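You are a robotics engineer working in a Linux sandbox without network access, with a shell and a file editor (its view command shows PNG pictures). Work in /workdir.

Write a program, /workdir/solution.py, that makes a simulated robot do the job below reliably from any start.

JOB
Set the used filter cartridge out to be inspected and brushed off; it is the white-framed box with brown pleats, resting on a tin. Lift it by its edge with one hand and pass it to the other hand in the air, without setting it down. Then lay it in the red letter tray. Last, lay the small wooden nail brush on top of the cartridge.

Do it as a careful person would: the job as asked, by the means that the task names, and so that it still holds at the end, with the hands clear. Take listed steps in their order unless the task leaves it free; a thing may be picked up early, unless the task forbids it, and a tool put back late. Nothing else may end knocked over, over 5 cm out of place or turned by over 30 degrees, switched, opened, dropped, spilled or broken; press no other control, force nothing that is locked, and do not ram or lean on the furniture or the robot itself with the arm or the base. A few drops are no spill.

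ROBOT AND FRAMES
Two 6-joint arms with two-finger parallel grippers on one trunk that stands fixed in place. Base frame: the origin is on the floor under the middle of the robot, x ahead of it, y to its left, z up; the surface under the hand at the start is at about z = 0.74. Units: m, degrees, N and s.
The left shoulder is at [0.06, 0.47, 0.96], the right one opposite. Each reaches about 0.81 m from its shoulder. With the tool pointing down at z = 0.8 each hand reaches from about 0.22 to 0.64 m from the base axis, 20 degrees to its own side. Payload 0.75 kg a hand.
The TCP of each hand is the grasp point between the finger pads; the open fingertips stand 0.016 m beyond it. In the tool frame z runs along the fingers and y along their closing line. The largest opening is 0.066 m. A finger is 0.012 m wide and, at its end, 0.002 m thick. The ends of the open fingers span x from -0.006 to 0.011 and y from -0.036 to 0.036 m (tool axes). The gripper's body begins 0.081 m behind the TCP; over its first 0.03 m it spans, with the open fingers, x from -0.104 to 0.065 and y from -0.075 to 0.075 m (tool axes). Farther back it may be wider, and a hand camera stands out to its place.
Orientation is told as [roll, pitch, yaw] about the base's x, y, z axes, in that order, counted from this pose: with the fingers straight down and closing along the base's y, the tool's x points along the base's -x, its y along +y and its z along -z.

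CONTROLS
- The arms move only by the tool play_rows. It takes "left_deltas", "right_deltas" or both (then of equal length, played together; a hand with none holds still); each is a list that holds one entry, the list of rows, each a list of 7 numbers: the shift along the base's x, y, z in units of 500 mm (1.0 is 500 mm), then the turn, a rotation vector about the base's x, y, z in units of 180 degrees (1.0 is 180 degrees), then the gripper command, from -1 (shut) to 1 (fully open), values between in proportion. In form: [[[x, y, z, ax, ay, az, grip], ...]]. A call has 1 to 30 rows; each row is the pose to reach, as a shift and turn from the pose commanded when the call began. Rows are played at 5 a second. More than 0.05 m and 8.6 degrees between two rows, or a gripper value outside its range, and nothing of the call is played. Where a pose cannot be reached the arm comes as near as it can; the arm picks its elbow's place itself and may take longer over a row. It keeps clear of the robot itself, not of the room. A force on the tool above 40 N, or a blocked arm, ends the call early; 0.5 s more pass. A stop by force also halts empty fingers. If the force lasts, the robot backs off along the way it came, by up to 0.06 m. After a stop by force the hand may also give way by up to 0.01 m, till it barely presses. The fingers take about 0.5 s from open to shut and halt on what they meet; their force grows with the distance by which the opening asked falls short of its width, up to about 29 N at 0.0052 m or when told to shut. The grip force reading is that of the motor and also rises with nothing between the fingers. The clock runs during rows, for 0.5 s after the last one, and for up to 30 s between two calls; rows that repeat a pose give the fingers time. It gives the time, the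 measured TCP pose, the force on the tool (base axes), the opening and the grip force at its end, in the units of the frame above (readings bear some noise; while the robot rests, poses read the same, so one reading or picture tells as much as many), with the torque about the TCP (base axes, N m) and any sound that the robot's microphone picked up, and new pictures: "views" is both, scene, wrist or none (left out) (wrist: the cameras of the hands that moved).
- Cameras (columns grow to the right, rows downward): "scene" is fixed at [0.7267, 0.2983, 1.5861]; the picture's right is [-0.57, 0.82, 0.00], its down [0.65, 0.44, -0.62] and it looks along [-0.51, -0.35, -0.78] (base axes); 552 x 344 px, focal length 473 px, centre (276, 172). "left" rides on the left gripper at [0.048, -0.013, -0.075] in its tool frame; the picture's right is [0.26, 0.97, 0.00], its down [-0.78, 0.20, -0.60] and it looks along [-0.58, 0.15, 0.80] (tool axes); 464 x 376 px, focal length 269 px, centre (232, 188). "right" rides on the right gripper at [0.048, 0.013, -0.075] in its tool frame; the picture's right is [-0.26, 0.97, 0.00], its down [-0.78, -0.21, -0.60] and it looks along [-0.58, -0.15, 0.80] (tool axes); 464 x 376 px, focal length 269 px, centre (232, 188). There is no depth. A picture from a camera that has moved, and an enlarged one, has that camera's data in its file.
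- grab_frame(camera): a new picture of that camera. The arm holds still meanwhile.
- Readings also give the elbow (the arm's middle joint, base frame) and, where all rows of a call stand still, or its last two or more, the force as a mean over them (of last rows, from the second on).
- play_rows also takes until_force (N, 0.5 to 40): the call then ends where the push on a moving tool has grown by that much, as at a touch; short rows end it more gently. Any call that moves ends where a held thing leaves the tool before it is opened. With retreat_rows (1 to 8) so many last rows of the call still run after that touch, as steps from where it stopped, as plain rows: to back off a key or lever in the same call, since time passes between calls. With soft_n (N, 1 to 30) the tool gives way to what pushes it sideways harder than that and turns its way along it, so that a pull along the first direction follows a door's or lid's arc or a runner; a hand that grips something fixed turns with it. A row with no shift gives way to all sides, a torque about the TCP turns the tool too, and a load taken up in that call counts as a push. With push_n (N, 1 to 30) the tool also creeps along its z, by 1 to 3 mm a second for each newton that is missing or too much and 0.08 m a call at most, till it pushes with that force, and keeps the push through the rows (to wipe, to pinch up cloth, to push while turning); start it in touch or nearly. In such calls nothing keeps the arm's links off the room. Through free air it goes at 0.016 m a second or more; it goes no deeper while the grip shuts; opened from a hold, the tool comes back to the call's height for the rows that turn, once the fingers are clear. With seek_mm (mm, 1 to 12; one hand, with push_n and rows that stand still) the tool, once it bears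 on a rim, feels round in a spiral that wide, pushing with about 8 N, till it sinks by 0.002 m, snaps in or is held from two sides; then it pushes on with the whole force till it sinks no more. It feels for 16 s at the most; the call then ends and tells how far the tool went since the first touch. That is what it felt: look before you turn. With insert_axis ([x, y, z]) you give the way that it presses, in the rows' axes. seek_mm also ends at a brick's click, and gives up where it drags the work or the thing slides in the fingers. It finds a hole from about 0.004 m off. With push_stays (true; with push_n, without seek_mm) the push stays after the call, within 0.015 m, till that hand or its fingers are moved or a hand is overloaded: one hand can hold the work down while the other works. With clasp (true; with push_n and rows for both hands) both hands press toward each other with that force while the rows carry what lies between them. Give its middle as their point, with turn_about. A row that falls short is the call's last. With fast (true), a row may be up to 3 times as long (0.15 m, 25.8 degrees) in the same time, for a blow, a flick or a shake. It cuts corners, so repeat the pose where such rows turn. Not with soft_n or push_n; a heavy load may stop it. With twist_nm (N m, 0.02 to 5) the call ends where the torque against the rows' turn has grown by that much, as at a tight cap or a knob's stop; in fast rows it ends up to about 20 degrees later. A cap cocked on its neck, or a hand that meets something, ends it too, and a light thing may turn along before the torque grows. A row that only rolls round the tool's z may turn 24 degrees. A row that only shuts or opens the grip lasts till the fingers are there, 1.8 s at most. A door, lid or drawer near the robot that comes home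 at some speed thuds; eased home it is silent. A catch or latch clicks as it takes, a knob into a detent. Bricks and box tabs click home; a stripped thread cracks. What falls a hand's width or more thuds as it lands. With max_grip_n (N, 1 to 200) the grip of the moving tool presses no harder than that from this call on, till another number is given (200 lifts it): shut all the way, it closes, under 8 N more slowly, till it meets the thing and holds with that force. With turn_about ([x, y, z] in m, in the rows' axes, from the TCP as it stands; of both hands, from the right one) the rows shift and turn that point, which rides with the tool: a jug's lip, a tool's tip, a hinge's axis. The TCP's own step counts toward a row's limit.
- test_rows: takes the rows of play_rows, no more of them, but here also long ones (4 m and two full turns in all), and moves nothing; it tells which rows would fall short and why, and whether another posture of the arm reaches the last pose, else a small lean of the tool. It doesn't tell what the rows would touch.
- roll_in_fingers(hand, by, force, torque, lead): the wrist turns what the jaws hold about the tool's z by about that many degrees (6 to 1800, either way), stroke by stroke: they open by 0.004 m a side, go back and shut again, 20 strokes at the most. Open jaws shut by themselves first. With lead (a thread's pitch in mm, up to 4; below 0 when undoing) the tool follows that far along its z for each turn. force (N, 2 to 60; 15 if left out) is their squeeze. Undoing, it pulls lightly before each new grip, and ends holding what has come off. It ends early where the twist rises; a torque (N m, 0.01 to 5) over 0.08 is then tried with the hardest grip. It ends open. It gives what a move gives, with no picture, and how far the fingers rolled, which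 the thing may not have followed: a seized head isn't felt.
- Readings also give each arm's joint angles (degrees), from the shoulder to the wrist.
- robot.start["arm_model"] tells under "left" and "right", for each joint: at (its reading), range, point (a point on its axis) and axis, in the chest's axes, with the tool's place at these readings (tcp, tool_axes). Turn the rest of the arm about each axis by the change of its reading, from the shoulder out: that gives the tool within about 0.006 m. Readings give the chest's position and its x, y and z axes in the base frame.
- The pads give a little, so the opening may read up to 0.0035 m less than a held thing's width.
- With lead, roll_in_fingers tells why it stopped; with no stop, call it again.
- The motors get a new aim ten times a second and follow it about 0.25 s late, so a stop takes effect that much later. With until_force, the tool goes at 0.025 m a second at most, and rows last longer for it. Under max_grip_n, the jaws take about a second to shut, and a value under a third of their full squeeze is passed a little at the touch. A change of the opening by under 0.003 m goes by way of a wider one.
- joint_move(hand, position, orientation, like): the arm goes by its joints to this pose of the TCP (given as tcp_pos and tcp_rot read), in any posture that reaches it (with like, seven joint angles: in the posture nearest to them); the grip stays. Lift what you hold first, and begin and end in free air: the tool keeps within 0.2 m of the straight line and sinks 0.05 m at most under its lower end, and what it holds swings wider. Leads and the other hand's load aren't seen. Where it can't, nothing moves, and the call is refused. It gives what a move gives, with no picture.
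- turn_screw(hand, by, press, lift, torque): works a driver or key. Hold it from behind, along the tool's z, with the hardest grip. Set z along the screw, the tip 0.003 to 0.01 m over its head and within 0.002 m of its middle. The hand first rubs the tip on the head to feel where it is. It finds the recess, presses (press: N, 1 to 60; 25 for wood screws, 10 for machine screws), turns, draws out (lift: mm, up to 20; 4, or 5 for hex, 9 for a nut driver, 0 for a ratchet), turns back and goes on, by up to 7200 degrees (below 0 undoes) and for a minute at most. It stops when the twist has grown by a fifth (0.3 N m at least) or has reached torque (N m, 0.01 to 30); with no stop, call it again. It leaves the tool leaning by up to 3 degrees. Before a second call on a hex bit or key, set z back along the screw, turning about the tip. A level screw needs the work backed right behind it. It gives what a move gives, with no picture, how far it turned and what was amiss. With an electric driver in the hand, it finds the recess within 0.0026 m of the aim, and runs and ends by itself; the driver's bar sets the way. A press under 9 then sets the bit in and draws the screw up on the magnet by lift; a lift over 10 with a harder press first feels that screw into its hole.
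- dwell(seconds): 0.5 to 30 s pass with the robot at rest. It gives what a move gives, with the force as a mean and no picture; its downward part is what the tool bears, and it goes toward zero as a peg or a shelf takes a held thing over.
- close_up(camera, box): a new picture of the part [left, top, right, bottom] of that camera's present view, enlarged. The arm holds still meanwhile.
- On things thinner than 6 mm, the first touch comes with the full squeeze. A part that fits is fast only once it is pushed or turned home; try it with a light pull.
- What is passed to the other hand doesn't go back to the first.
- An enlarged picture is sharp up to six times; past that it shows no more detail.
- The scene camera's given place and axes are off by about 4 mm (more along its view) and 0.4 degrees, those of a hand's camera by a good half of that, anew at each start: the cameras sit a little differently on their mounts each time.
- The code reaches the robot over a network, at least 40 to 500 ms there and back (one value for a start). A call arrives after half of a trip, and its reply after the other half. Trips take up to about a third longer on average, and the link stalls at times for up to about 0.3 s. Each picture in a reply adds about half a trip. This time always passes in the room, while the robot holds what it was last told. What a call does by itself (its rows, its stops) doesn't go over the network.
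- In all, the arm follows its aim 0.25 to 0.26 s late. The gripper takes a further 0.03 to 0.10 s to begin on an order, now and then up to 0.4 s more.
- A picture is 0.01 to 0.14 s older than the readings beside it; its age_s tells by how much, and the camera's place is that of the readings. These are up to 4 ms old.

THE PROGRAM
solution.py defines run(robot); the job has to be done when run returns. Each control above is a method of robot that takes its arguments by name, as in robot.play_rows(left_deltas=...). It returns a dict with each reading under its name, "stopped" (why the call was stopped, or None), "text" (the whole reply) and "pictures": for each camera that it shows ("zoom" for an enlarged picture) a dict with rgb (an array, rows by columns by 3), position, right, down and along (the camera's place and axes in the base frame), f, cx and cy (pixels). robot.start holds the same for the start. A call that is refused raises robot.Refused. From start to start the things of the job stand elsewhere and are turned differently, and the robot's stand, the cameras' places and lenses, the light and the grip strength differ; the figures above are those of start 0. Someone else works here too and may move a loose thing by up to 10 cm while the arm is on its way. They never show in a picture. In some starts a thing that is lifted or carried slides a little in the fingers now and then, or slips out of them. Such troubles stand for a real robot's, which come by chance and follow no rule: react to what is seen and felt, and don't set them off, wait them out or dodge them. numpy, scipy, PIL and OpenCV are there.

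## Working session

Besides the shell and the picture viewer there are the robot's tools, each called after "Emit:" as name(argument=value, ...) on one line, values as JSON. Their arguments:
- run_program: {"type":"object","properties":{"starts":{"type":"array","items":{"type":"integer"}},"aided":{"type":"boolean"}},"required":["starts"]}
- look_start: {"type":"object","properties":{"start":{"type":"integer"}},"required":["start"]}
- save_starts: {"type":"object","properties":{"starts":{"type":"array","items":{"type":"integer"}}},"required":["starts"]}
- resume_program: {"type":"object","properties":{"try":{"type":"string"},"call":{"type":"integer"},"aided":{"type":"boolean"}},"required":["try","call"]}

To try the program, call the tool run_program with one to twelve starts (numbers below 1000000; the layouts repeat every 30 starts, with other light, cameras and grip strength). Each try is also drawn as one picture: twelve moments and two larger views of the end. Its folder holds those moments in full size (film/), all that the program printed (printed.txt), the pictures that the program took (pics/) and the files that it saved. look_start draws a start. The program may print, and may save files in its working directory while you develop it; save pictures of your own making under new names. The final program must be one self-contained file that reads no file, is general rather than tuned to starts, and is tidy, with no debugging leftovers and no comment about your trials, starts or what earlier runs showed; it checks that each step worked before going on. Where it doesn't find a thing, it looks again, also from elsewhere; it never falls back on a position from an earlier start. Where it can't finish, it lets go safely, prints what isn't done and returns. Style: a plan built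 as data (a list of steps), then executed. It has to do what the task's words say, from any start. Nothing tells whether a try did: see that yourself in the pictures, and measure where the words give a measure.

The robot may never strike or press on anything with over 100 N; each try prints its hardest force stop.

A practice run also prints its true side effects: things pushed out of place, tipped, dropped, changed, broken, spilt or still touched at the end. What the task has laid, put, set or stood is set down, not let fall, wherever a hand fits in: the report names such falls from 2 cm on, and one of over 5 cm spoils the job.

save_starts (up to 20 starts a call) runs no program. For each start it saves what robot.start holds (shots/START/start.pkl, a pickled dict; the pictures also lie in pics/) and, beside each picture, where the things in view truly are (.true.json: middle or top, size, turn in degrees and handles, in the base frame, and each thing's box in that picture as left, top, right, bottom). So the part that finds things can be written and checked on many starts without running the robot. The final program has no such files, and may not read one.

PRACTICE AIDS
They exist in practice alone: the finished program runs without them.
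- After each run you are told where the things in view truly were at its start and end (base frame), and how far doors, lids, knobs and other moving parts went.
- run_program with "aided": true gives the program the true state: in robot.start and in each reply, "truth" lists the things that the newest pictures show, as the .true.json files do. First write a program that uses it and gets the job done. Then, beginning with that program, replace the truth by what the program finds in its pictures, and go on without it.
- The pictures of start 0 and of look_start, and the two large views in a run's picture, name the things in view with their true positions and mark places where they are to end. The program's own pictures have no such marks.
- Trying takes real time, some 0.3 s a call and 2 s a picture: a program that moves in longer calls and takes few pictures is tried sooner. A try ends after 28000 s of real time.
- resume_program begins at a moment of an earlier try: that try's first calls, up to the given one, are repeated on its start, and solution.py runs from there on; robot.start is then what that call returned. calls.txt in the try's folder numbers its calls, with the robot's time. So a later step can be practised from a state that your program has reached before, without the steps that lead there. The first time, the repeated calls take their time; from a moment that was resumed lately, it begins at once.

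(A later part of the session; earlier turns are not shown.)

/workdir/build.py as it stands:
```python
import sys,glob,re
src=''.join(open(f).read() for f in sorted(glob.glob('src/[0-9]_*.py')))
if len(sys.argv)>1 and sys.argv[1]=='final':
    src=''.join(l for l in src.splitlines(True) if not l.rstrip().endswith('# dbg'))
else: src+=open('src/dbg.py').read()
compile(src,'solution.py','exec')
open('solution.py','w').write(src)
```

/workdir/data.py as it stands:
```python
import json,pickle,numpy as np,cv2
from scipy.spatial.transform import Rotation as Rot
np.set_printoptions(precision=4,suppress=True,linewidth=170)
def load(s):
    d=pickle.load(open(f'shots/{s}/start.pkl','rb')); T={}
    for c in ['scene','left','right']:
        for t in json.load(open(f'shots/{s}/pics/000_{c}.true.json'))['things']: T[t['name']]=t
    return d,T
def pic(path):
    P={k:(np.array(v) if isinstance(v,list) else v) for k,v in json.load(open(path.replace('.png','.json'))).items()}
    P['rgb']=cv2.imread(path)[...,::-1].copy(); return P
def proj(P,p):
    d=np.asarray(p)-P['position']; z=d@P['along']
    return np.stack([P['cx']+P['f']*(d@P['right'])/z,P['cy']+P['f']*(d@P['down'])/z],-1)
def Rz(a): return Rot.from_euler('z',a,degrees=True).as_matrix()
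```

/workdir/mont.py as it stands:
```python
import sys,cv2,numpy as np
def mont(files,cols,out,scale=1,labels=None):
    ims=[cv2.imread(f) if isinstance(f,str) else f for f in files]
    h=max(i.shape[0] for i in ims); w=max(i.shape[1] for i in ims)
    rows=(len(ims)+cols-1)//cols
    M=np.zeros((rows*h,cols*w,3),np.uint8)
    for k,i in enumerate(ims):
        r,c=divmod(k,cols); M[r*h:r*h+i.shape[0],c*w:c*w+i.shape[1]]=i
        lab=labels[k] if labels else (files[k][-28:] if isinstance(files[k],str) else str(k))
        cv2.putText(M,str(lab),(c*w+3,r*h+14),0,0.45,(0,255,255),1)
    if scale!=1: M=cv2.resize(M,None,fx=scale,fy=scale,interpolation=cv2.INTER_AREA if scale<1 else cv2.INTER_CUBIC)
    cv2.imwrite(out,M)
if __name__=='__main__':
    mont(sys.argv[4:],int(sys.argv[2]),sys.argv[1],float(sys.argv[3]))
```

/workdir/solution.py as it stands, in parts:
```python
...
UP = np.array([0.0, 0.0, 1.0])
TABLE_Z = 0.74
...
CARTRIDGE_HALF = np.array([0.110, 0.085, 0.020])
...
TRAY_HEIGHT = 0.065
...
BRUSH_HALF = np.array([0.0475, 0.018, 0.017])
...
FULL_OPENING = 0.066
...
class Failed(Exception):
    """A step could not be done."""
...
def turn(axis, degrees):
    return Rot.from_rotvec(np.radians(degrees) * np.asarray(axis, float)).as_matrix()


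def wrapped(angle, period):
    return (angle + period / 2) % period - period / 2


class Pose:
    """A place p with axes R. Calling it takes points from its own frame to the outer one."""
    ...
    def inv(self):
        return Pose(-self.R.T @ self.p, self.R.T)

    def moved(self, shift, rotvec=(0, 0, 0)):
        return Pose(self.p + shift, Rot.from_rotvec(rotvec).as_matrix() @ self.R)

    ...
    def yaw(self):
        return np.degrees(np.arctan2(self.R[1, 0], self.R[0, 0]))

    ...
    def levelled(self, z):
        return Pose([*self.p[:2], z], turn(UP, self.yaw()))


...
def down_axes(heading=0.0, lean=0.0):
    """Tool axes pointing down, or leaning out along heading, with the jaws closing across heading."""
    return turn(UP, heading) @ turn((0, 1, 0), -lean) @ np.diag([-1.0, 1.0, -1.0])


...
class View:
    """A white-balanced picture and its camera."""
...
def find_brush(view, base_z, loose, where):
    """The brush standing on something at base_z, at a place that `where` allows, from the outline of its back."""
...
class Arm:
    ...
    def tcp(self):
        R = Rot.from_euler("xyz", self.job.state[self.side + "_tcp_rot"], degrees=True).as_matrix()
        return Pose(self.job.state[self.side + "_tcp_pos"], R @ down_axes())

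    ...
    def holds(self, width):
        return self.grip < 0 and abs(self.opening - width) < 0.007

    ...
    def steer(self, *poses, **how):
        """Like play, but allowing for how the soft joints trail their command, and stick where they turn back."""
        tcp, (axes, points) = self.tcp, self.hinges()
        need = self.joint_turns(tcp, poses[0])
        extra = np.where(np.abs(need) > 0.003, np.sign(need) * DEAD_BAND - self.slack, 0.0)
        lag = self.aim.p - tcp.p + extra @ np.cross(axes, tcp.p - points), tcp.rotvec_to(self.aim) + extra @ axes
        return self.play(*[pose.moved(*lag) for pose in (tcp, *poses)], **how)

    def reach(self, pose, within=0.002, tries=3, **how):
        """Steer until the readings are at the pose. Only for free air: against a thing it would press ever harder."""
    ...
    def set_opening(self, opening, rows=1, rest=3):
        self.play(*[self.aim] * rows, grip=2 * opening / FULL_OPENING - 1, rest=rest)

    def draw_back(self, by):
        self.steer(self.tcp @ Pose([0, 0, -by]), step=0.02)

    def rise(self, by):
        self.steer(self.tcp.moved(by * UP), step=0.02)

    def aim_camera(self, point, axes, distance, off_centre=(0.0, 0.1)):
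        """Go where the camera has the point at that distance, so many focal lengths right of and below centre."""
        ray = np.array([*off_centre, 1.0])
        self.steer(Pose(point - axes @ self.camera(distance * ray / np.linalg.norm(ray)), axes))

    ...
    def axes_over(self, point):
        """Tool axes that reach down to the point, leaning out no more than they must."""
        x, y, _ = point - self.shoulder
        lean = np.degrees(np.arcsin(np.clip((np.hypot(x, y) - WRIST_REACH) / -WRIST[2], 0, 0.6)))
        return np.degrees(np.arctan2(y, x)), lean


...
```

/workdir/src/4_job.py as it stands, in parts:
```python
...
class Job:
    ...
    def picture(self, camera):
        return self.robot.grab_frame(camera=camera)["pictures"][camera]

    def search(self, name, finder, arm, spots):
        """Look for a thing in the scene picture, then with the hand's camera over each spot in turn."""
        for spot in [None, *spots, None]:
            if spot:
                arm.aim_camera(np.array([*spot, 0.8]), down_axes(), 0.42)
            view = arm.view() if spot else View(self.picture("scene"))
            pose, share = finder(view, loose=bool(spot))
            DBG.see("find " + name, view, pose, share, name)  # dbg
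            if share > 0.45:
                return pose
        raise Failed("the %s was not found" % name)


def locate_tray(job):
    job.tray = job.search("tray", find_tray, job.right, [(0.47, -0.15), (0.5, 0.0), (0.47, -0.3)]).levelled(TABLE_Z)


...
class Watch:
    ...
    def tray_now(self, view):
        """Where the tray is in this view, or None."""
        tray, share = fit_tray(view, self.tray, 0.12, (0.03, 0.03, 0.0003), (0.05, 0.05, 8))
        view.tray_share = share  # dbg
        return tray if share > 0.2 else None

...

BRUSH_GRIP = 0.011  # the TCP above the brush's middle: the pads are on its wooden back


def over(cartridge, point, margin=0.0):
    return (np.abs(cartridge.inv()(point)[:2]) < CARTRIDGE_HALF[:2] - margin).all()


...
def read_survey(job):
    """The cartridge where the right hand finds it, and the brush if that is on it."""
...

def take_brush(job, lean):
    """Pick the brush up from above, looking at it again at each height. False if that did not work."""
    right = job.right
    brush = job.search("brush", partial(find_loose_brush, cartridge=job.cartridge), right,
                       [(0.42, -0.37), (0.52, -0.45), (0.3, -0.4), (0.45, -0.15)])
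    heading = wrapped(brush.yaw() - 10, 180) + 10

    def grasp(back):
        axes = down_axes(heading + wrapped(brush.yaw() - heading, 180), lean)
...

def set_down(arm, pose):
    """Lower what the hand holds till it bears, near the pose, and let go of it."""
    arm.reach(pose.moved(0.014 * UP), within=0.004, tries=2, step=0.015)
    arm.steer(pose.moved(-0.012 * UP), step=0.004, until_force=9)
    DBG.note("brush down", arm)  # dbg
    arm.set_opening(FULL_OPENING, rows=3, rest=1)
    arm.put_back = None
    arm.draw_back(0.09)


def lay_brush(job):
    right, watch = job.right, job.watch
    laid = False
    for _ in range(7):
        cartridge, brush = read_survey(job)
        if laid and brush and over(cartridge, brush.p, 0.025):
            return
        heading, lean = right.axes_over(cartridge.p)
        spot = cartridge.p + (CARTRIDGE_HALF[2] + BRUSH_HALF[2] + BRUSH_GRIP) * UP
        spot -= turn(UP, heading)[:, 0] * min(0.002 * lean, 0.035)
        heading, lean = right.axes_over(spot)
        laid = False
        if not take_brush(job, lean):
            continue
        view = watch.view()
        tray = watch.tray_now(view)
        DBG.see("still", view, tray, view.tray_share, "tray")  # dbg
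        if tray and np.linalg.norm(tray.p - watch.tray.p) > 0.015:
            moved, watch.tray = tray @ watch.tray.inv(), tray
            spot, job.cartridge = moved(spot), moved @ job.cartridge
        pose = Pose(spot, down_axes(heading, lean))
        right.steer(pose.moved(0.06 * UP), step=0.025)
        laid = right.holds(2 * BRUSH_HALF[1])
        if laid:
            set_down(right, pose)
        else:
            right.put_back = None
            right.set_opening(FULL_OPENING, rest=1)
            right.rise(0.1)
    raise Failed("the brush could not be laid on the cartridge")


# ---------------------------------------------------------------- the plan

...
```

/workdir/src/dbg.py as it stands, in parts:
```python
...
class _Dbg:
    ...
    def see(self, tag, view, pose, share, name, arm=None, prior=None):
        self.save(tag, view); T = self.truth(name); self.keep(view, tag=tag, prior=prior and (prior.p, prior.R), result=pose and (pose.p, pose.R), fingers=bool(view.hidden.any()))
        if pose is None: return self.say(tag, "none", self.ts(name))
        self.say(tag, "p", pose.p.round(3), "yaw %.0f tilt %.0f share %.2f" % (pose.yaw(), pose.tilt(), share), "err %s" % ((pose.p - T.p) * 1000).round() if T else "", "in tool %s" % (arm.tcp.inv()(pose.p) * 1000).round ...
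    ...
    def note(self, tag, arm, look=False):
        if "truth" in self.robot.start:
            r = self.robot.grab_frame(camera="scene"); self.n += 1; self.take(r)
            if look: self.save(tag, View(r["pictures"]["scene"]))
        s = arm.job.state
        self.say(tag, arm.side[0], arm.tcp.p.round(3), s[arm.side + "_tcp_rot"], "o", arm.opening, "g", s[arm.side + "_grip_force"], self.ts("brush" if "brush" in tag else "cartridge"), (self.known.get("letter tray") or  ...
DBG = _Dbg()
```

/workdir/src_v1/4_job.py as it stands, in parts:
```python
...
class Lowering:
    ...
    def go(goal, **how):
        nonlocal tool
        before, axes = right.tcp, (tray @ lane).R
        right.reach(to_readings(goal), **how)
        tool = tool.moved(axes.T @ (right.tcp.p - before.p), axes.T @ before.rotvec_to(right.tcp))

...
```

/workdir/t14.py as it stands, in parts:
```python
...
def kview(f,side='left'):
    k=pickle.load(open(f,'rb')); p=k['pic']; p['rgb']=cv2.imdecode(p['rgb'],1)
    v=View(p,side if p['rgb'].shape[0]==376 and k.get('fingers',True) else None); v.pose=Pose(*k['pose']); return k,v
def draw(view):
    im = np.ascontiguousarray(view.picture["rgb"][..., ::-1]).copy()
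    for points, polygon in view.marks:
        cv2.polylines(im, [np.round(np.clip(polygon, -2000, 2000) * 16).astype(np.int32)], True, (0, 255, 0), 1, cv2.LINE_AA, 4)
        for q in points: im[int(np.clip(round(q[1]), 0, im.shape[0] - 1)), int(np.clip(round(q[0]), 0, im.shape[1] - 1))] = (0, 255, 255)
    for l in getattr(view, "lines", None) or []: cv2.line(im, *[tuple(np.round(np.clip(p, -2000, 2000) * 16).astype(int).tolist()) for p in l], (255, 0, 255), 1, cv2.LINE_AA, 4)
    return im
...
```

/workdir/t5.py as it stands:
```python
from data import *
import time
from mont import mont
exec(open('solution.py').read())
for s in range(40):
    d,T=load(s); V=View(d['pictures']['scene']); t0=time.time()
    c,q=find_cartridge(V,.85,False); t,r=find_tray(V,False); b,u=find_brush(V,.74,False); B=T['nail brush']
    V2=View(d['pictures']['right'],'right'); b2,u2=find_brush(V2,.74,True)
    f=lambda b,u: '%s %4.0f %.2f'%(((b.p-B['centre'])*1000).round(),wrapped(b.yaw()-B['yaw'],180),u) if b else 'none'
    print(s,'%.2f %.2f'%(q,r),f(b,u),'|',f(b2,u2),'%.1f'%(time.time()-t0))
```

```bash
cd /workdir && python3 - <<'E'
p='src/4_job.py'; s=open(p).read()
old=s[s.index('def take_brush('):s.index('def set_down(')]
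new='''def take_brush(job, lean, afar):
    """Pick the brush up from above, looking at it again at each height. False if that did not work."""
    right = job.right
    brush = job.search("brush", partial(find_loose_brush, cartridge=job.cartridge), right, BRUSH_SPOTS, afar)
    base = brush.p[2] - BRUSH_HALF[2]
    heading = wrapped(brush.yaw() - 10, 180) + 10

    def grasp(back):
        axes = down_axes(heading + wrapped(brush.yaw() - heading, 180), lean)
        return Pose(brush.p + BRUSH_GRIP * UP, axes) @ Pose([0, 0, -back])

    right.steer(grasp(0.09).moved(0.06 * UP))
    for height in (0.09, 0.045, 0.0):
        if not height:
            right.set_opening(0.054, rest=1)
        right.reach(grasp(height), within=0.003, tries=2 if height else 1, step=0.015)
        view, leeway = right.view(), (0.045, 0.045 if height else 0.013)
        seen, share = find_brush(view, base, True, lambda p: (np.abs(brush.inv()(p)[:2]) < leeway).all())
        DBG.see("brush %.2f" % height, view, seen, share, "brush", right)  # dbg
        if share < 0.3:
            break
        # The wood of a brush on its back lies lower, but the fingertips must stay off what it lies on.
        brush = seen.levelled(max(seen.p[2], base + BRUSH_HALF[2] - 0.006))
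    else:
        right.set_opening(0)
        if right.holds(2 * BRUSH_HALF[1]):
            right.put_back = right.tcp
        else:
            right.set_opening(0.054)
    right.rise(max(0.03, TABLE_Z + TRAY_HEIGHT + 0.065 - right.tcp.p[2]))
    DBG.note("brush up", right)  # dbg
    DBG.sabotage(job)  # dbg
    return keeps_brush(right)


def keeps_brush(arm):
    """Whether the hand still has the brush; if not, it opens."""
    if not arm.holds(2 * BRUSH_HALF[1]):
        arm.put_back = None
        arm.set_opening(FULL_OPENING, rest=1)
    return arm.put_back is not None


'''
s=s.replace(old,new)
old=s[s.index('def lay_brush('):s.index('# ---------------------------------------------------------------- the plan')]
new='''def lay_brush(job):
    right, watch = job.right, job.watch
    laid = False
    for attempt in range(8):
        cartridge, brush = read_survey(job)
        if laid and brush and over(cartridge, brush.p, 0.025):
            return
        heading, lean = right.axes_over(cartridge.p)
        spot = cartridge.p + (CARTRIDGE_HALF[2] + BRUSH_HALF[2] + BRUSH_GRIP) * UP
        spot -= turn(UP, heading)[:, 0] * min(0.002 * lean, 0.035)
        heading, lean = right.axes_over(spot)
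        laid = False
        if not take_brush(job, lean, afar=attempt % 2 == 0):
            continue
        view = watch.view()
        tray = watch.tray_now(view)
        DBG.see("still", view, tray, view.tray_share, "tray")  # dbg
        if tray and np.linalg.norm(tray.p - watch.tray.p) > 0.015:
            moved, watch.tray = tray @ watch.tray.inv(), tray
            spot, job.cartridge = moved(spot), moved @ job.cartridge
        pose = Pose(spot, down_axes(heading, lean))
        right.steer(pose.moved(0.06 * UP), step=0.025)
        laid = keeps_brush(right) and set_down(right, pose)
    raise Failed("the brush could not be laid on the cartridge")


'''
s=s.replace(old,new)
old=s[s.index('def set_down('):s.index('def lay_brush(')]
new='''def set_down(arm, pose):
    """Lower what the hand holds till it bears, near the pose, and let go. False if it slipped out before."""
    arm.reach(pose.moved(0.014 * UP), within=0.004, tries=2, step=0.015)
    held = arm.opening > 0.02
    if held:
        arm.steer(pose.moved(-0.012 * UP), step=0.004, until_force=9)
    DBG.note("brush down", arm)  # dbg
    arm.set_opening(FULL_OPENING, rows=3, rest=1)
    arm.put_back = None
    arm.draw_back(0.09)
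    return held


'''
s=s.replace(old,new)
s=s.replace('''BRUSH_GRIP = 0.011  # the TCP above the brush's middle: the pads are on its wooden back
''','''BRUSH_GRIP = 0.011  # the TCP above the brush's middle: the pads are on its wooden back
BRUSH_SPOTS = [(0.42, -0.37), (0.45, -0.15), (0.52, -0.45), (0.3, -0.4)]
''')
old=s[s.index('    def search('):s.index('def locate_tray(')]
new='''    def search(self, name, finder, arm, spots, afar=True):
        """Look for a thing with the hand's camera over each spot, and in the scene picture: first if `afar`, and last."""
        for spot in [None] * afar + spots + [None]:
            if spot:
                arm.aim_camera(np.array([*spot, 0.8]), down_axes(), 0.42)
            view = arm.view() if spot else View(self.picture("scene"))
            pose, share = finder(view, loose=bool(spot))
            DBG.see("find " + name, view, pose, share, name)  # dbg
            if share > 0.45:
                return pose
        raise Failed("the %s was not found" % name)


'''
s=s.replace(old,new)
open(p,'w').write(s)
p='src/dbg.py'; s=open(p).read()
s=s.replace('''DBG = _Dbg()''','''    def sabotage(self, job):
        r = job.right
        if not SABOTAGE or getattr(self, "done", 0) or r.put_back is None: return
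        self.done = 1
        T = self.robot.start["pictures"]["scene"]["position"]; k = SABOTAGE[int(abs(T[0]) * 1e4) % len(SABOTAGE)]
        C = job.cartridge; home = r.tcp
        if k == "side":
            p = Pose(r.put_back.p + 0.045 * UP, r.put_back.R @ turn((1, 0, 0), 50 if abs(r.put_back.yaw()) > 90 else -50))
        elif k == "gap":
            p = Pose([C.p[0], job.tray.p[1] - 0.085, 0.80], down_axes(0)); r.steer(p.moved(0.07 * UP))
        elif k == "top":
            p = Pose(C.p + [0.03, -0.04, 0.12], r.tcp.R @ turn((1, 0, 0), 30))
        elif k == "wall":
            p = Pose([0.38, job.tray.p[1] - 0.1275 - 0.028, 0.82], down_axes(0)); r.steer(p.moved(0.05 * UP))
        r.reach(p); r.set_opening(0.066); r.steer(p.moved(0.08 * UP), Pose(p.p + 0.08 * UP, home.R)); self.note("brush sabotage " + k, r, True)
SABOTAGE = []
DBG = _Dbg()''')
open(p,'w').write(s)
E
sed -i 's/find_brush(V,.74,False)/find_brush(V,.74,False,lambda p:1)/; s/find_brush(V2,.74,True)/find_brush(V2,.74,True,lambda p:1)/' t5.py
python3 build.py; python3 t5.py; sed -i 's/^SABOTAGE = .*/SABOTAGE = ["side"]/' solution.py
```

```text
0 0.88 0.94 [  2. -11.   0.]   -1 0.81 | none 1.2
1 0.73 0.67 [13. 18. -0.]    3 0.47 | [  2. -32.   5.]   -4 0.65 1.2
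2 0.62 0.90 [-6.  4. -0.]   -2 0.98 | [ -1.  16. -10.]    0 1.01 1.3
3 0.98 0.68 [4. 4. 0.]   -3 1.04 | [35.  3. -4.]    1 1.00 1.3
4 0.59 0.84 [ 3. -1. -0.]    2 0.74 | [-13.  19.  11.]    1 0.79 1.4
5 0.97 0.76 [-2. 13. -0.]    3 0.98 | [ 10.   4. -24.]   -1 0.80 1.2
6 0.85 0.81 [5. 6. 0.]   -0 1.03 | [-27.   7.   2.]   -1 0.99 1.5
7 0.95 0.77 [-10.  -3.  -0.]   -0 1.00 | [-5.  9.  4.]   -1 0.99 1.7
8 0.57 0.73 [-9.  2. -0.]    2 0.98 | none 1.6
9 0.80 0.81 [ 2. -0. -0.]   -1 1.00 | [-8.  5. 24.]   -2 0.80 1.4
10 0.97 0.82 [-1.  4.  0.]   -4 1.02 | [11. -3.  4.]    4 1.01 1.4
11 0.89 0.54 [ 2. -2. -0.]    2 0.64 | [12. -4. 17.]   -1 0.75 1.2
12 0.75 0.84 [ 2.  3. -0.]   -0 0.98 | [-13.   6.  13.]    1 0.50 1.3
13 0.96 0.82 [-9. 10. -0.]   -1 1.00 | [ -3. -10.  -8.]   -2 0.76 1.1
14 0.74 0.75 [13.  6. -0.]    4 1.00 | none 1.6
15 0.95 0.84 [-1.  5.  0.]   -1 1.01 | none 1.1
16 0.63 0.81 [ 7. -2. -0.]   -0 0.99 | [ 9. 19. -3.]    3 0.73 1.3
17 0.86 0.83 [-10.   3.  -0.]    0 0.99 | [-14.  12. -19.]   -3 0.82 1.1
18 0.92 0.82 [ 0.  6. -0.]    1 0.98 | [-5. -2. 23.]   -1 0.66 1.1
19 0.57 0.83 [  5. -10.  -0.]   -1 0.98 | [ 19. -24.   9.]    2 1.00 1.3
20 0.57 0.72 [ 3. 12. -0.]   -2 0.92 | [8. 2. 9.]    2 1.00 1.5
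21 0.72 0.65 [ 7. 12.  0.]    3 0.99 | none 1.7
22 0.82 0.69 [  3. -15.  -0.]    1 0.63 | [ 2. -5. -2.]   -1 0.64 1.1
23 0.94 0.77 [-3.  2. -0.]    2 0.99 | [20.  1.  6.]    3 0.57 1.3
24 0.86 0.84 [-0.  6.  0.]    0 1.01 | none 1.0
25 0.87 0.83 [ -1. -10.   0.]    2 1.02 | [ -2. -10.  11.]    4 0.77 1.5
26 0.61 0.86 [-8. 10. -0.]   -2 0.90 | none 1.5
27 0.92 0.68 [ 4.  4. -0.]    1 0.99 | [-29. -13.  -2.]  -50 0.27 1.7
28 0.82 0.67 [-2.  1. -0.]    4 0.99 | none 1.5
29 0.94 0.85 [9. 3. 0.]   -3 1.03 | [ 1. -1. 10.]    0 0.78 1.7
30 0.87 0.75 [1. 4. 0.]   -2 1.02 | [19. -3.  8.]    5 0.57 1.6
31 0.00 0.68 [4. 2. 0.]    1 1.02 | none 1.5
32 0.59 0.62 [10.  2. -0.]    3 1.00 | none 1.6
33 0.76 0.68 [12. 11.  0.]   -3 1.02 | [37. 11. -7.]    1 1.00 1.4
34 0.57 0.83 [ 1. -1. -0.]   -0 0.95 | [-12.   8.  -3.]   -0 0.80 1.2
35 0.87 0.82 [11.  2.  0.]    1 1.01 | [  5.   3. -14.]   -1 0.87 1.2
36 0.98 0.73 [ 5. -7.  0.]    0 0.85 | [-19.   6.  -5.]   -1 1.00 1.2
37 0.71 0.77 [ 0. -7. -0.]    1 0.98 | [-7.  7.  2.]   -0 1.00 1.5
38 0.54 0.33 [ 3. 33. -0.]    1 0.82 | [-37. -14.  -1.]    2 1.00 1.4
39 0.91 0.64 [ 6. -8.  0.]    2 0.95 | [ -3. -14.   2.]   -2 1.01 1.2
```

Emit:
run_program(starts=[12,4,9], aided=true)

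```text
start 12: the program ran to its end; ended at 239 s after 178 calls; force stops 0; side effects: dust brush on the floor; dust brush was dropped, not set down; picture: runs/015_start12/film.png
truly, at the start (base frame, m): used filter cassette middle [0.37, 0.15, 0.87], turned -90.0 degrees; offcut tray top [0.41, -0.15, 0.744], turned -90.0 degrees; nail brush middle [0.306, -0.383, 0.757], turned 30.0 degrees; key ring tin middle [0.37, 0.15, 0.78], turned -90.0 degrees; letter tray middle [0.41, -0.15, 0.772], turned -90.0 degrees; grey spacer middle [0.538, 0.084, 0.748], turned -90.0 degrees; metal card middle [0.569, 0.041, 0.743], turned -90.0 degrees; grey spacer middle [0.597, 0.084, 0.748], turned -90.0 degrees; amber laser shield middle [0.772, -0.275, 1.06], slid to 0.165 (shut 0.0, open 0.165)
truly, at the end (base frame, m): used filter cassette middle [0.408, -0.11, 0.764], turned -90.0 degrees; offcut tray top [0.412, -0.144, 0.744], turned -90.0 degrees; nail brush middle [0.847, -0.484, 0.018], turned -166.0 degrees; amber laser shield middle [0.772, -0.275, 1.06], slid to 0.165 (shut 0.0, open 0.165); lid middle [0.37, 0.15, 0.828], turned -90.0 degrees; laser engraver middle [0.834, -0.244, 0.92], turned -90.0 degrees; slatted aluminium tray middle [0.799, -0.278, 0.76], turned -91.0 degrees; laser power switch middle [0.909, -0.352, 0.84], turned to 12.0 degrees (shut -12.0, open 12.0); key ring tin middle [0.37, 0.15, 0.78], turned -90.0 degrees; letter tray middle [0.412, -0.144, 0.772], turned -90.0 degrees; grey spacer middle [0.538, 0.084, 0.748], turned -90.0 degrees
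truly, parts that move: amber laser shield slides from 0 (shut) to 165 (open) mm: 165 at the start, 165 to 165 on the way, 165 at the end; material dial turns from -50 (shut) to 50 (open) degrees: -50 at the start, -50 to -50 on the way, -50 at the end; laser power switch turns from -12 (shut) to 12 (open) degrees: 12 at the start, 12 to 12 on the way, 12 at the end
.0 find brush p [ 0.468 -0.603  0.757] yaw 180 tilt 0 share 0.44 err [-379. -119.  739.] 
152 202.1 find brush p [ 0.734 -0.481  0.757] yaw 93 tilt 0 share 0.37 err [-113.    3.  739.] 
154 204.8 find brush none | brus [0.847, -0.484, 0.018] y-166.0 t90 z[0.0, 0.036]
156 207.8 find brush p [ 0.806 -0.5    0.757] yaw 91 tilt 0 share 0.86 err [-41. -16. 739.] 
157 211.6 TEXT right ['right hand out of reach, approached as far as the arm can: row 12 (row 12: the arm is stretched; short by 0.019 m and 3.0 degrees)']
158 212.7 TEXT right ['right hand out of reach, approached as far as the arm can: row 2 (row 2: the arm is stretched; short by 0.012 m and 2.0 degrees)']
159 212.7 brush 0.09 none | brus [0.847, -0.484, 0.018] y-166.0 t90 z[0.0, 0.036]
160 214.1 TEXT right ['right hand out of reach, approached as far as the arm can: row 2 (row 2: the arm is stretched; short by 0.012 m and 0.0 degrees)']
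161 214.1 brush up r [ 0.632 -0.464  0.942] [2.2, -0.6, 59.3] o 0.0662 g 0.1 | brus [0.847, -0.484, 0.018] y-166.0 t90 z[0.0, 0.036] [0.412, -0.144, 0.772]
164 219.0 survey p [ 0.404 -0.115  0.752] yaw -2 tilt 1 share 0.79 err [ -4.  -5. -12.] 
164 219.0 on top none | brus [0.847, -0.484, 0.018] y-166.0 t90 z[0.0, 0.036]
164 219.0 levelled [ 0.408  -0.1123  0.7552]
166 221.8 find brush p [ 0.734 -0.481  0.757] yaw 101 tilt 0 share 0.38 err [-113.    3.  739.] 
168 224.8 find brush none | brus [0.847, -0.484, 0.018] y-166.0 t90 z[0.0, 0.036]
170 227.8 find brush p [ 0.806 -0.499  0.757] yaw 91 tilt 0 share 0.83 err [-41. -15. 739.] 
171 231.7 TEXT right ['right hand out of reach, approached as far as the arm can: row 12 (row 12: the arm is stretched; short by 0.018 m and 3.0 degrees)']
172 232.9 TEXT right ['right hand out of reach, approached as far as the arm can: row 2 (row 2: the arm is stretched; short by 0.013 m and 2.0 degrees)']
173 232.9 brush 0.09 none | brus [0.847, -0.484, 0.018] y-166.0 t90 z[0.0, 0.036]
174 234.3 TEXT right ['right hand out of reach, approached as far as the arm can: row 2 (row 2: the arm is stretched; short by 0.009 m and 0.0 degrees)']
175 234.3 brush up r [ 0.633 -0.464  0.949] [1.6, -0.9, 59.8] o 0.0662 g 0.2 | brus [0.847, -0.484, 0.018] y-166.0 t90 z[0.0, 0.036] [0.412, -0.144, 0.772]
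Stopped: the brush could not be laid on the cartridge. Not done: lay the brush on the cartridge.
177 236.7 TEXT right ['right hand out of reach, approached as far as the arm can: row 2 (row 2: the arm is stretched; short by 0.022 m and 0.0 degrees)']

start 4: the program ran to its end; ended at 186 s after 138 calls; force stops 0; side effects: none; picture: runs/015_start4/film.png
truly, at the start (base frame, m): used filter cassette middle [0.42, 0.15, 0.87], turned -90.0 degrees; offcut tray top [0.46, -0.15, 0.744], turned -90.0 degrees; nail brush middle [0.43, -0.358, 0.757], turned -12.0 degrees; letter tray middle [0.46, -0.15, 0.772], turned -90.0 degrees; grey spacer middle [0.588, 0.084, 0.748], turned -90.0 degrees; metal card middle [0.619, 0.041, 0.743], turned -90.0 degrees
truly, at the end (base frame, m): used filter cassette middle [0.459, -0.115, 0.764], turned -90.0 degrees; offcut tray top [0.46, -0.148, 0.744], turned -90.0 degrees; nail brush middle [0.46, -0.11, 0.801], turned 44.0 degrees; lid middle [0.42, 0.15, 0.828], turned -90.0 degrees; key ring tin middle [0.42, 0.15, 0.78], turned -90.0 degrees; letter tray middle [0.46, -0.148, 0.772], turned -90.0 degrees
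truly, parts that move: amber laser shield slides from 0 (shut) to 165 (open) mm: 165 at the start, 165 to 165 on the way, 165 at the end
-38.0 t90 z[0.74, 0.776]
 94 119.5 brush up r [ 0.436 -0.35   0.868] [-0.6, 0.1, -39.8] o 0.0658 g 0.0 | brus [0.424, -0.344, 0.758] y-38.0 t90 z[0.74, 0.776] [0.46, -0.148, 0.772]
 97 123.9 survey p [ 0.455 -0.107  0.759] yaw -2 tilt 2 share 0.85 err [-4.  8. -5.] 
 97 123.9 on top none | brus [0.424, -0.344, 0.758] y-38.0 t90 z[0.74, 0.776]
 97 123.9 levelled [ 0.4569 -0.1133  0.7576]
 98 123.9 find brush p [ 0.431 -0.331  0.757] yaw 142 tilt 0 share 0.57 err [ 7. 13. -1.] 
101 130.3 brush 0.09 p [ 0.431 -0.325  0.759] yaw 140 tilt 1 share 0.40 err [ 7. 19.  1.] in tool [ 4.  7. 99.]
103 132.3 brush 0.04 p [ 0.432 -0.33   0.755] yaw 141 tilt 2 share 0.44 err [ 8. 14. -3.] in tool [-5. -3. 60.]
105 135.6 FORCE right [-4.7, 0.6, 38.1]
106 135.6 brush 0.00 p [ 0.434 -0.34   0.732] yaw 143 tilt 8 share 0.73 err [  4.   1. -25.] in tool [ -6. -13.  53.]
107 142.1 FORCE right [-6.1, -2.8, 31.0]
110 146.1 brush up r [ 0.439 -0.329  0.867] [0.2, -0.2, -39.4] o 0.0541 g 0.0 | brus [0.435, -0.339, 0.757] y-44.0 t0 z[0.74, 0.774] [0.46, -0.148, 0.772]
113 150.8 survey p [ 0.455 -0.108  0.759] yaw -2 tilt 2 share 0.81 err [-4.  7. -5.] 
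113 150.8 on top none | brus [0.435, -0.339, 0.757] y-44.0 t0 z[0.74, 0.774]
113 150.8 levelled [ 0.4578 -0.1128  0.7591]
115 153.4 find brush p [ 0.421 -0.33   0.757] yaw 136 tilt 0 share 0.99 err [-14.   9.   0.] 
118 158.2 brush 0.09 p [ 0.435 -0.334  0.76 ] yaw 134 tilt 3 share 0.95 err [-0.  5.  3.] in tool [-13.   9.  98.]
121 161.1 brush 0.04 p [ 0.436 -0.336  0.759] yaw 134 tilt 2 share 0.86 err [1. 3. 2.] in tool [-1.  1. 56.]
124 164.1 brush 0.00 p [ 0.437 -0.338  0.759] yaw 134 tilt 1 share 0.84 err [2. 1. 2.] in tool [-2. -0. 13.]
127 168.1 brush up r [ 0.442 -0.335  0.868] [0.0, -0.2, -46.3] o 0.0348 g 33.6 | brus [0.444, -0.337, 0.854] y-44.0 t1 z[0.835, 0.872] [0.46, -0.148, 0.772]
128 168.1 still p [ 0.462 -0.156  0.74 ] yaw 1 tilt 0 share 0.93 err [ 2. -8. -0.] 
131 175.5 TEXT right ["stopped in row 6 (right hand): the force on the tool changed by as much as was asked; the commanded pose now lies on the row's line, as far along as the tool got"]
132 175.5 brush down r [ 0.458 -0.112  0.818] [0.0, -0.4, 42.4] o 0.0348 g 33.2 | brus [0.46, -0.11, 0.801] y44.0 t2 z[0.784, 0.819] [0.46, -0.148, 0.772]
136 181.5 survey p [ 0.454 -0.107  0.758] yaw -2 tilt 2 share 0.82 err [-5.  8. -6.] 
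136 181.5 on top p [ 0.46  -0.107  0.794] yaw 43 tilt 0 share 0.96 err [ 0.  3. -7.] 
136 181.5 levelled [ 0.4565 -0.1126  0.7568]
Done.

start 9: the program ran to its end; ended at 303 s after 185 calls; force stops 0; side effects: none; picture: runs/015_start9/film.png
truly, at the start (base frame, m): used filter cassette middle [0.37, 0.15, 0.87], turned -90.0 degrees; offcut tray top [0.41, -0.15, 0.744], turned -90.0 degrees; nail brush middle [0.385, -0.366, 0.757], turned 22.0 degrees; key ring tin middle [0.37, 0.15, 0.78], turned -90.0 degrees; grey spacer middle [0.538, 0.084, 0.748], turned -90.0 degrees; letter tray middle [0.41, -0.15, 0.772], turned -90.0 degrees; metal card middle [0.569, 0.041, 0.743], turned -90.0 degrees; metal card middle [0.568, 0.04, 0.74], turned -90.0 degrees; grey spacer middle [0.597, 0.084, 0.748], turned -90.0 degrees
truly, at the end (base frame, m): used filter cassette middle [0.417, -0.111, 0.764], turned -90.0 degrees; offcut tray top [0.417, -0.146, 0.744], turned -90.0 degrees; nail brush middle [0.429, -0.115, 0.801], turned 47.0 degrees; lid middle [0.37, 0.15, 0.828], turned -90.0 degrees; key ring tin middle [0.37, 0.15, 0.78], turned -90.0 degrees; letter tray middle [0.417, -0.146, 0.772], turned -90.0 degrees; grey spacer middle [0.538, 0.084, 0.748], turned -90.0 degrees
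truly, parts that move: amber laser shield slides from 0 (shut) to 165 (open) mm: 165 at the start, 165 to 165 on the way, 165 at the end; laser power switch turns from -12 (shut) to 12 (open) degrees: 12 at the start, 12 to 12 on the way, 12 at the end
785] yaw 44 tilt 1 share 0.41 err [  6.  -3. -17.] in tool [ -5.  -7. 116.]
141 227.4 brush 0.04 none | brus [0.427, -0.11, 0.802] y46.0 t90 z[0.784, 0.82]
143 230.2 brush up r [ 0.436 -0.111  0.876] [0.1, 0.2, 44.1] o 0.0659 g 0.1 | brus [0.427, -0.11, 0.802] y46.0 t90 z[0.784, 0.82] [0.417, -0.146, 0.772]
146 234.7 survey p [ 0.432 -0.121  0.755] yaw -2 tilt 2 share 0.79 err [15. -9. -9.] 
146 234.7 on top p [ 0.431 -0.11   0.789] yaw 37 tilt 0 share 0.44 err [  4.  -0. -13.] 
146 234.7 levelled [ 0.4243 -0.1157  0.7522]
148 238.8 find brush none | brus [0.427, -0.11, 0.802] y46.0 t90 z[0.784, 0.82]
150 242.1 find brush p [ 0.44  -0.123  0.801] yaw 54 tilt 0 share 0.38 err [ 13. -13.  -1.] 
152 246.0 find brush p [ 0.565 -0.526  0.757] yaw 86 tilt 0 share 0.51 err [ 138. -416.  -45.] 
156 254.4 brush 0.09 none | brus [0.427, -0.11, 0.802] y46.0 t90 z[0.784, 0.82]
158 256.6 brush up r [ 0.568 -0.525  0.882] [0.2, 0.1, 86.4] o 0.0659 g 0.1 | brus [0.427, -0.11, 0.802] y46.0 t90 z[0.784, 0.82] [0.417, -0.146, 0.772]
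161 262.5 survey p [ 0.433 -0.121  0.756] yaw -2 tilt 2 share 0.85 err [16. -9. -8.] 
161 262.5 on top p [ 0.426 -0.106  0.789] yaw 42 tilt 0 share 0.41 err [ -1.   4. -13.] 
161 262.5 levelled [ 0.4251 -0.1158  0.7528]
162 262.5 find brush p [ 0.426 -0.109  0.801] yaw 45 tilt 0 share 0.61 err [-1.  1. -1.] 
165 269.1 brush 0.09 p [ 0.426 -0.101  0.774] yaw 44 tilt 2 share 0.37 err [ -1.   9. -28.] in tool [ -8.   4. 129.]
167 272.2 brush 0.04 p [ 0.416 -0.104  0.802] yaw 44 tilt 2 share 0.36 err [-11.   6.  -0.] in tool [10.  5. 48.]
170 276.4 brush 0.00 p [ 0.426 -0.108  0.803] yaw 30 tilt 16 share 0.87 err [ 3. -1. -3.] in tool [-4. -7. 12.]
173 281.2 brush up r [ 0.418 -0.102  0.865] [-0.1, -0.1, 43.6] o 0.0354 g 21.1 | brus [0.42, -0.101, 0.856] y45.0 t11 z[0.836, 0.876] [0.417, -0.146, 0.772]
174 281.2 still p [ 0.412 -0.142  0.74 ] yaw 2 tilt 0 share 0.87 err [-5.  4. -0.] 
178 289.8 TEXT right ["stopped in row 7 (right hand): the force on the tool changed by as much as was asked; the commanded pose now lies on the row's line, as far along as the tool got"]
179 289.8 brush down r [ 0.429 -0.116  0.807] [-0.4, -0.8, 44.4] o 0.0343 g 17.8 | brus [0.429, -0.115, 0.801] y47.0 t0 z[0.784, 0.818] [0.417, -0.146, 0.772]
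183 296.9 survey p [ 0.431 -0.121  0.756] yaw -2 tilt 2 share 0.79 err [ 14. -10.  -8.] 
183 296.9 on top p [ 0.439 -0.118  0.791] yaw 44 tilt 0 share 0.92 err [ 10.  -3. -10.] 
183 296.9 levelled [ 0.4247 -0.1143  0.7538]
Done.
```

```bash
cd /workdir && for s in 12 4 9; do echo == $s; sed -n '/sabotage/,$p' runs/015_start$s/printed.txt | cut -c1-160 | grep -v "levelled\|survey" | head -22; done
```

```text
== 12
 82 107.1 brush sabotage side r [ 0.3   -0.387  0.893] [0.2, -0.4, 26.7] o 0.0662 g 0.1 | brus [0.847, -0.484, 0.018] y-166.0 t90 z[0.0, 0.036] [0.412, -0.144, 
 85 110.7 on top none | brus [0.847, -0.484, 0.018] y-166.0 t90 z[0.0, 0.036]
 87 113.6 find brush p [ 0.736 -0.483  0.757] yaw 100 tilt 0 share 0.38 err [-111.    1.  739.] 
 89 116.5 find brush none | brus [0.847, -0.484, 0.018] y-166.0 t90 z[0.0, 0.036]
 91 119.5 find brush p [ 0.799 -0.498  0.757] yaw 95 tilt 0 share 0.83 err [-48. -14. 739.] 
 92 123.0 TEXT right ['right hand out of reach, approached as far as the arm can: row 12 (row 12: the arm is stretched; short by 0.02 m and 3.0 degrees)']
 93 124.0 TEXT right ['right hand out of reach, approached as far as the arm can: row 2 (row 2: the arm is stretched; short by 0.014 m and 2.0 degrees)']
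 94 124.0 brush 0.09 none | brus [0.847, -0.484, 0.018] y-166.0 t90 z[0.0, 0.036]
 95 125.2 TEXT right ['right hand out of reach, approached as far as the arm can: row 2 (row 2: the arm is stretched; short by 0.009 m and 0.0 degrees)']
 96 125.2 brush up r [ 0.624 -0.463  0.935] [4.4, 1.4, 62.0] o 0.0662 g 0.1 | brus [0.847, -0.484, 0.018] y-166.0 t90 z[0.0, 0.036] [0.412, -0.144, 0.772]
 99 130.2 on top none | brus [0.847, -0.484, 0.018] y-166.0 t90 z[0.0, 0.036]
100 130.2 find brush p [ 0.468 -0.603  0.757] yaw 180 tilt 0 share 0.44 err [-379. -119.  739.] 
102 133.4 find brush p [ 0.733 -0.496  0.757] yaw 113 tilt 0 share 0.48 err [-114.  -12.  739.] 
103 137.8 TEXT right ['right hand out of reach, approached as far as the arm can: row 15 (row 15: the arm is stretched; short by 0.012 m and 1.0 degrees)']
104 138.8 TEXT right ['right hand out of reach, approached as far as the arm can: row 2 (row 2: the arm is stretched; short by 0.013 m and 1.0 degrees)']
105 138.8 brush 0.09 none | brus [0.847, -0.484, 0.018] y-166.0 t90 z[0.0, 0.036]
106 140.1 TEXT right ['right hand out of reach, approached as far as the arm can: row 2 (row 2: the arm is stretched; short by 0.008 m and 0.0 degrees)']
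107 140.1 brush up r [ 0.628 -0.459  0.926] [-3.5, 2.3, -54.7] o 0.0662 g 0.1 | brus [0.847, -0.484, 0.018] y-166.0 t90 z[0.0, 0.036] [0.412, -0.144, 0.772]
110 145.3 on top none | brus [0.847, -0.484, 0.018] y-166.0 t90 z[0.0, 0.036]
112 148.0 find brush p [ 0.732 -0.496  0.757] yaw 116 tilt 0 share 0.53 err [-115.  -12.  739.] 
113 152.3 TEXT right ['right hand out of reach, approached as far as the arm can: row 16 (row 16: the arm is stretched; short by 0.033 m and 3.0 degrees)']
114 153.3 TEXT right ['right hand out of reach, approached as far as the arm can: row 2 (row 2: the arm is stretched; short by 0.013 m and 1.0 degrees)']
== 4
 82 103.9 brush sabotage side r [ 0.431 -0.353  0.894] [0.5, -0.3, -15.2] o 0.0658 g 0.1 | brus [0.424, -0.344, 0.758] y-38.0 t90 z[0.74, 0.776] [0.46, -0.148, 
 85 107.6 on top none | brus [0.424, -0.344, 0.758] y-38.0 t90 z[0.74, 0.776]
 87 110.3 find brush p [ 0.42  -0.328  0.757] yaw 151 tilt 0 share 0.49 err [-4. 16. -1.] 
 90 115.3 brush 0.09 p [ 0.437 -0.35   0.726] yaw 140 tilt 2 share 0.44 err [ 13.  -6. -32.] in tool [-26.  -9. 131.]
 92 117.4 brush 0.04 none | brus [0.424, -0.344, 0.758] y-38.0 t90 z[0.74, 0.776]
 94 119.5 brush up r [ 0.436 -0.35   0.868] [-0.6, 0.1, -39.8] o 0.0658 g 0.0 | brus [0.424, -0.344, 0.758] y-38.0 t90 z[0.74, 0.776] [0.46, -0.148, 0.772]
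 97 123.9 on top none | brus [0.424, -0.344, 0.758] y-38.0 t90 z[0.74, 0.776]
 98 123.9 find brush p [ 0.431 -0.331  0.757] yaw 142 tilt 0 share 0.57 err [ 7. 13. -1.] 
101 130.3 brush 0.09 p [ 0.431 -0.325  0.759] yaw 140 tilt 1 share 0.40 err [ 7. 19.  1.] in tool [ 4.  7. 99.]
103 132.3 brush 0.04 p [ 0.432 -0.33   0.755] yaw 141 tilt 2 share 0.44 err [ 8. 14. -3.] in tool [-5. -3. 60.]
105 135.6 FORCE right [-4.7, 0.6, 38.1]
106 135.6 brush 0.00 p [ 0.434 -0.34   0.732] yaw 143 tilt 8 share 0.73 err [  4.   1. -25.] in tool [ -6. -13.  53.]
107 142.1 FORCE right [-6.1, -2.8, 31.0]
110 146.1 brush up r [ 0.439 -0.329  0.867] [0.2, -0.2, -39.4] o 0.0541 g 0.0 | brus [0.435, -0.339, 0.757] y-44.0 t0 z[0.74, 0.774] [0.46, -0.148, 0.772]
113 150.8 on top none | brus [0.435, -0.339, 0.757] y-44.0 t0 z[0.74, 0.774]
115 153.4 find brush p [ 0.421 -0.33   0.757] yaw 136 tilt 0 share 0.99 err [-14.   9.   0.] 
118 158.2 brush 0.09 p [ 0.435 -0.334  0.76 ] yaw 134 tilt 3 share 0.95 err [-0.  5.  3.] in tool [-13.   9.  98.]
121 161.1 brush 0.04 p [ 0.436 -0.336  0.759] yaw 134 tilt 2 share 0.86 err [1. 3. 2.] in tool [-1.  1. 56.]
124 164.1 brush 0.00 p [ 0.437 -0.338  0.759] yaw 134 tilt 1 share 0.84 err [2. 1. 2.] in tool [-2. -0. 13.]
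127 168.1 brush up r [ 0.442 -0.335  0.868] [0.0, -0.2, -46.3] o 0.0348 g 33.6 | brus [0.444, -0.337, 0.854] y-44.0 t1 z[0.835, 0.872] [0.46, -0.148, 0.772]
128 168.1 still p [ 0.462 -0.156  0.74 ] yaw 1 tilt 0 share 0.93 err [ 2. -8. -0.] 
131 175.5 TEXT right ["stopped in row 6 (right hand): the force on the tool changed by as much as was asked; the commanded pose now lies on the row's line, as f
== 9
 83 132.1 brush sabotage side r [ 0.384 -0.371  0.883] [0.6, -0.8, 17.9] o 0.066 g 0.0 | brus [0.384, -0.379, 0.757] y-3.0 t77 z[0.736, 0.779] [0.417, -0.146, 0
 86 136.6 on top none | brus [0.384, -0.379, 0.757] y-3.0 t77 z[0.736, 0.779]
 88 140.2 find brush p [ 0.396 -0.392  0.757] yaw 168 tilt 0 share 0.69 err [ 12. -13.   0.] 
 91 145.9 brush 0.09 p [ 0.39  -0.372  0.745] yaw 174 tilt 1 share 0.40 err [  6.   7. -12.] in tool [ 10.  18. 113.]
 93 148.8 brush 0.04 none | brus [0.472, -0.375, 0.757] y-7.0 t77 z[0.736, 0.779]
 95 151.7 brush up r [ 0.393 -0.37   0.868] [0.2, -0.3, -5.3] o 0.066 g 0.1 | brus [0.472, -0.375, 0.757] y-7.0 t77 z[0.736, 0.779] [0.417, -0.146, 0.772]
 98 156.4 on top none | brus [0.472, -0.375, 0.757] y-7.0 t77 z[0.736, 0.779]
 99 156.4 find brush p [ 0.475 -0.368  0.757] yaw 164 tilt 0 share 0.45 err [3. 7. 0.] 
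102 163.6 brush 0.09 p [ 0.473 -0.368  0.753] yaw 171 tilt 1 share 0.50 err [ 1.  7. -4.] in tool [  0.   1. 104.]
104 166.4 brush 0.04 p [ 0.474 -0.367  0.753] yaw 172 tilt 1 share 0.48 err [ 2.  8. -4.] in tool [-3.  1. 56.]
107 170.5 brush 0.00 p [ 0.485 -0.366  0.726] yaw 175 tilt 10 share 0.70 err [  5.  -0. -31.] in tool [-10.   2.  38.]
110 176.0 brush up r [ 0.48  -0.365  0.867] [0.2, -0.1, -8.1] o 0.0337 g 20.6 | brus [0.486, -0.365, 0.862] y-6.0 t84 z[0.842, 0.882] [0.417, -0.146, 0.772]
111 176.0 still p [ 0.412 -0.143  0.74 ] yaw 2 tilt 0 share 0.95 err [-5.  3.  0.] 
114 184.9 TEXT right ["stopped in row 7 (right hand): the force on the tool changed by as much as was asked; the commanded pose now lies on the row's line, as f
115 184.9 brush down r [ 0.424 -0.116  0.806] [0.2, -0.1, 44.4] o 0.0332 g 20.1 | brus [0.428, -0.111, 0.802] y46.0 t87 z[0.783, 0.821] [0.417, -0.146, 0.772]
119 192.4 on top p [ 0.432 -0.111  0.789] yaw 37 tilt 0 share 0.43 err [  5.  -1. -13.] 
121 196.2 find brush p [ 0.502 -0.523  0.757] yaw 88 tilt 0 share 0.38 err [  75. -413.  -45.] 
123 199.5 find brush p [ 0.428 -0.119  0.801] yaw 43 tilt 0 share 0.55 err [ 1. -9. -1.] 
127 206.7 brush 0.09 p [ 0.435 -0.109  0.777] yaw 44 tilt 2 share 0.38 err [  8.   1. -25.] in tool [-10.   2. 125.]
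130 211.0 brush 0.04 none | brus [0.427, -0.11, 0.802] y46.0 t90 z[0.784, 0.82]
132 213.5 brush up r [ 0.435 -0.109  0.872] [-0.1, 0.5, 44.5] o 0.0659 g 0.0 | brus [0.427, -0.11, 0.802] y46.0 t90 z[0.784, 0.82] [0.417, -0.146, 0.772]
135 218.0 on top p [ 0.432 -0.109  0.791] yaw 35 tilt 0 share 0.45 err [  5.   1. -11.] 
```

```bash
cd /workdir && python3 - <<'E'
from t14 import *
from mont import mont
fs=['015_start4/k087_find','015_start4/k090_brush','015_start4/k092_brush','015_start4/k098_find','015_start4/k101_brush','015_start4/k103_brush','015_start9/k102_brush','015_start9/k104_brush','015_start9/k107_brush','015_start9/k119_on','015_start9/k127_brush','015_start9/k130_brush']
mont([draw(kview('runs/'+f+'.pkl','right')[1]) for f in fs],4,'v/m1.jpg',0.9,fs)
E
```

```text
(no output)
```

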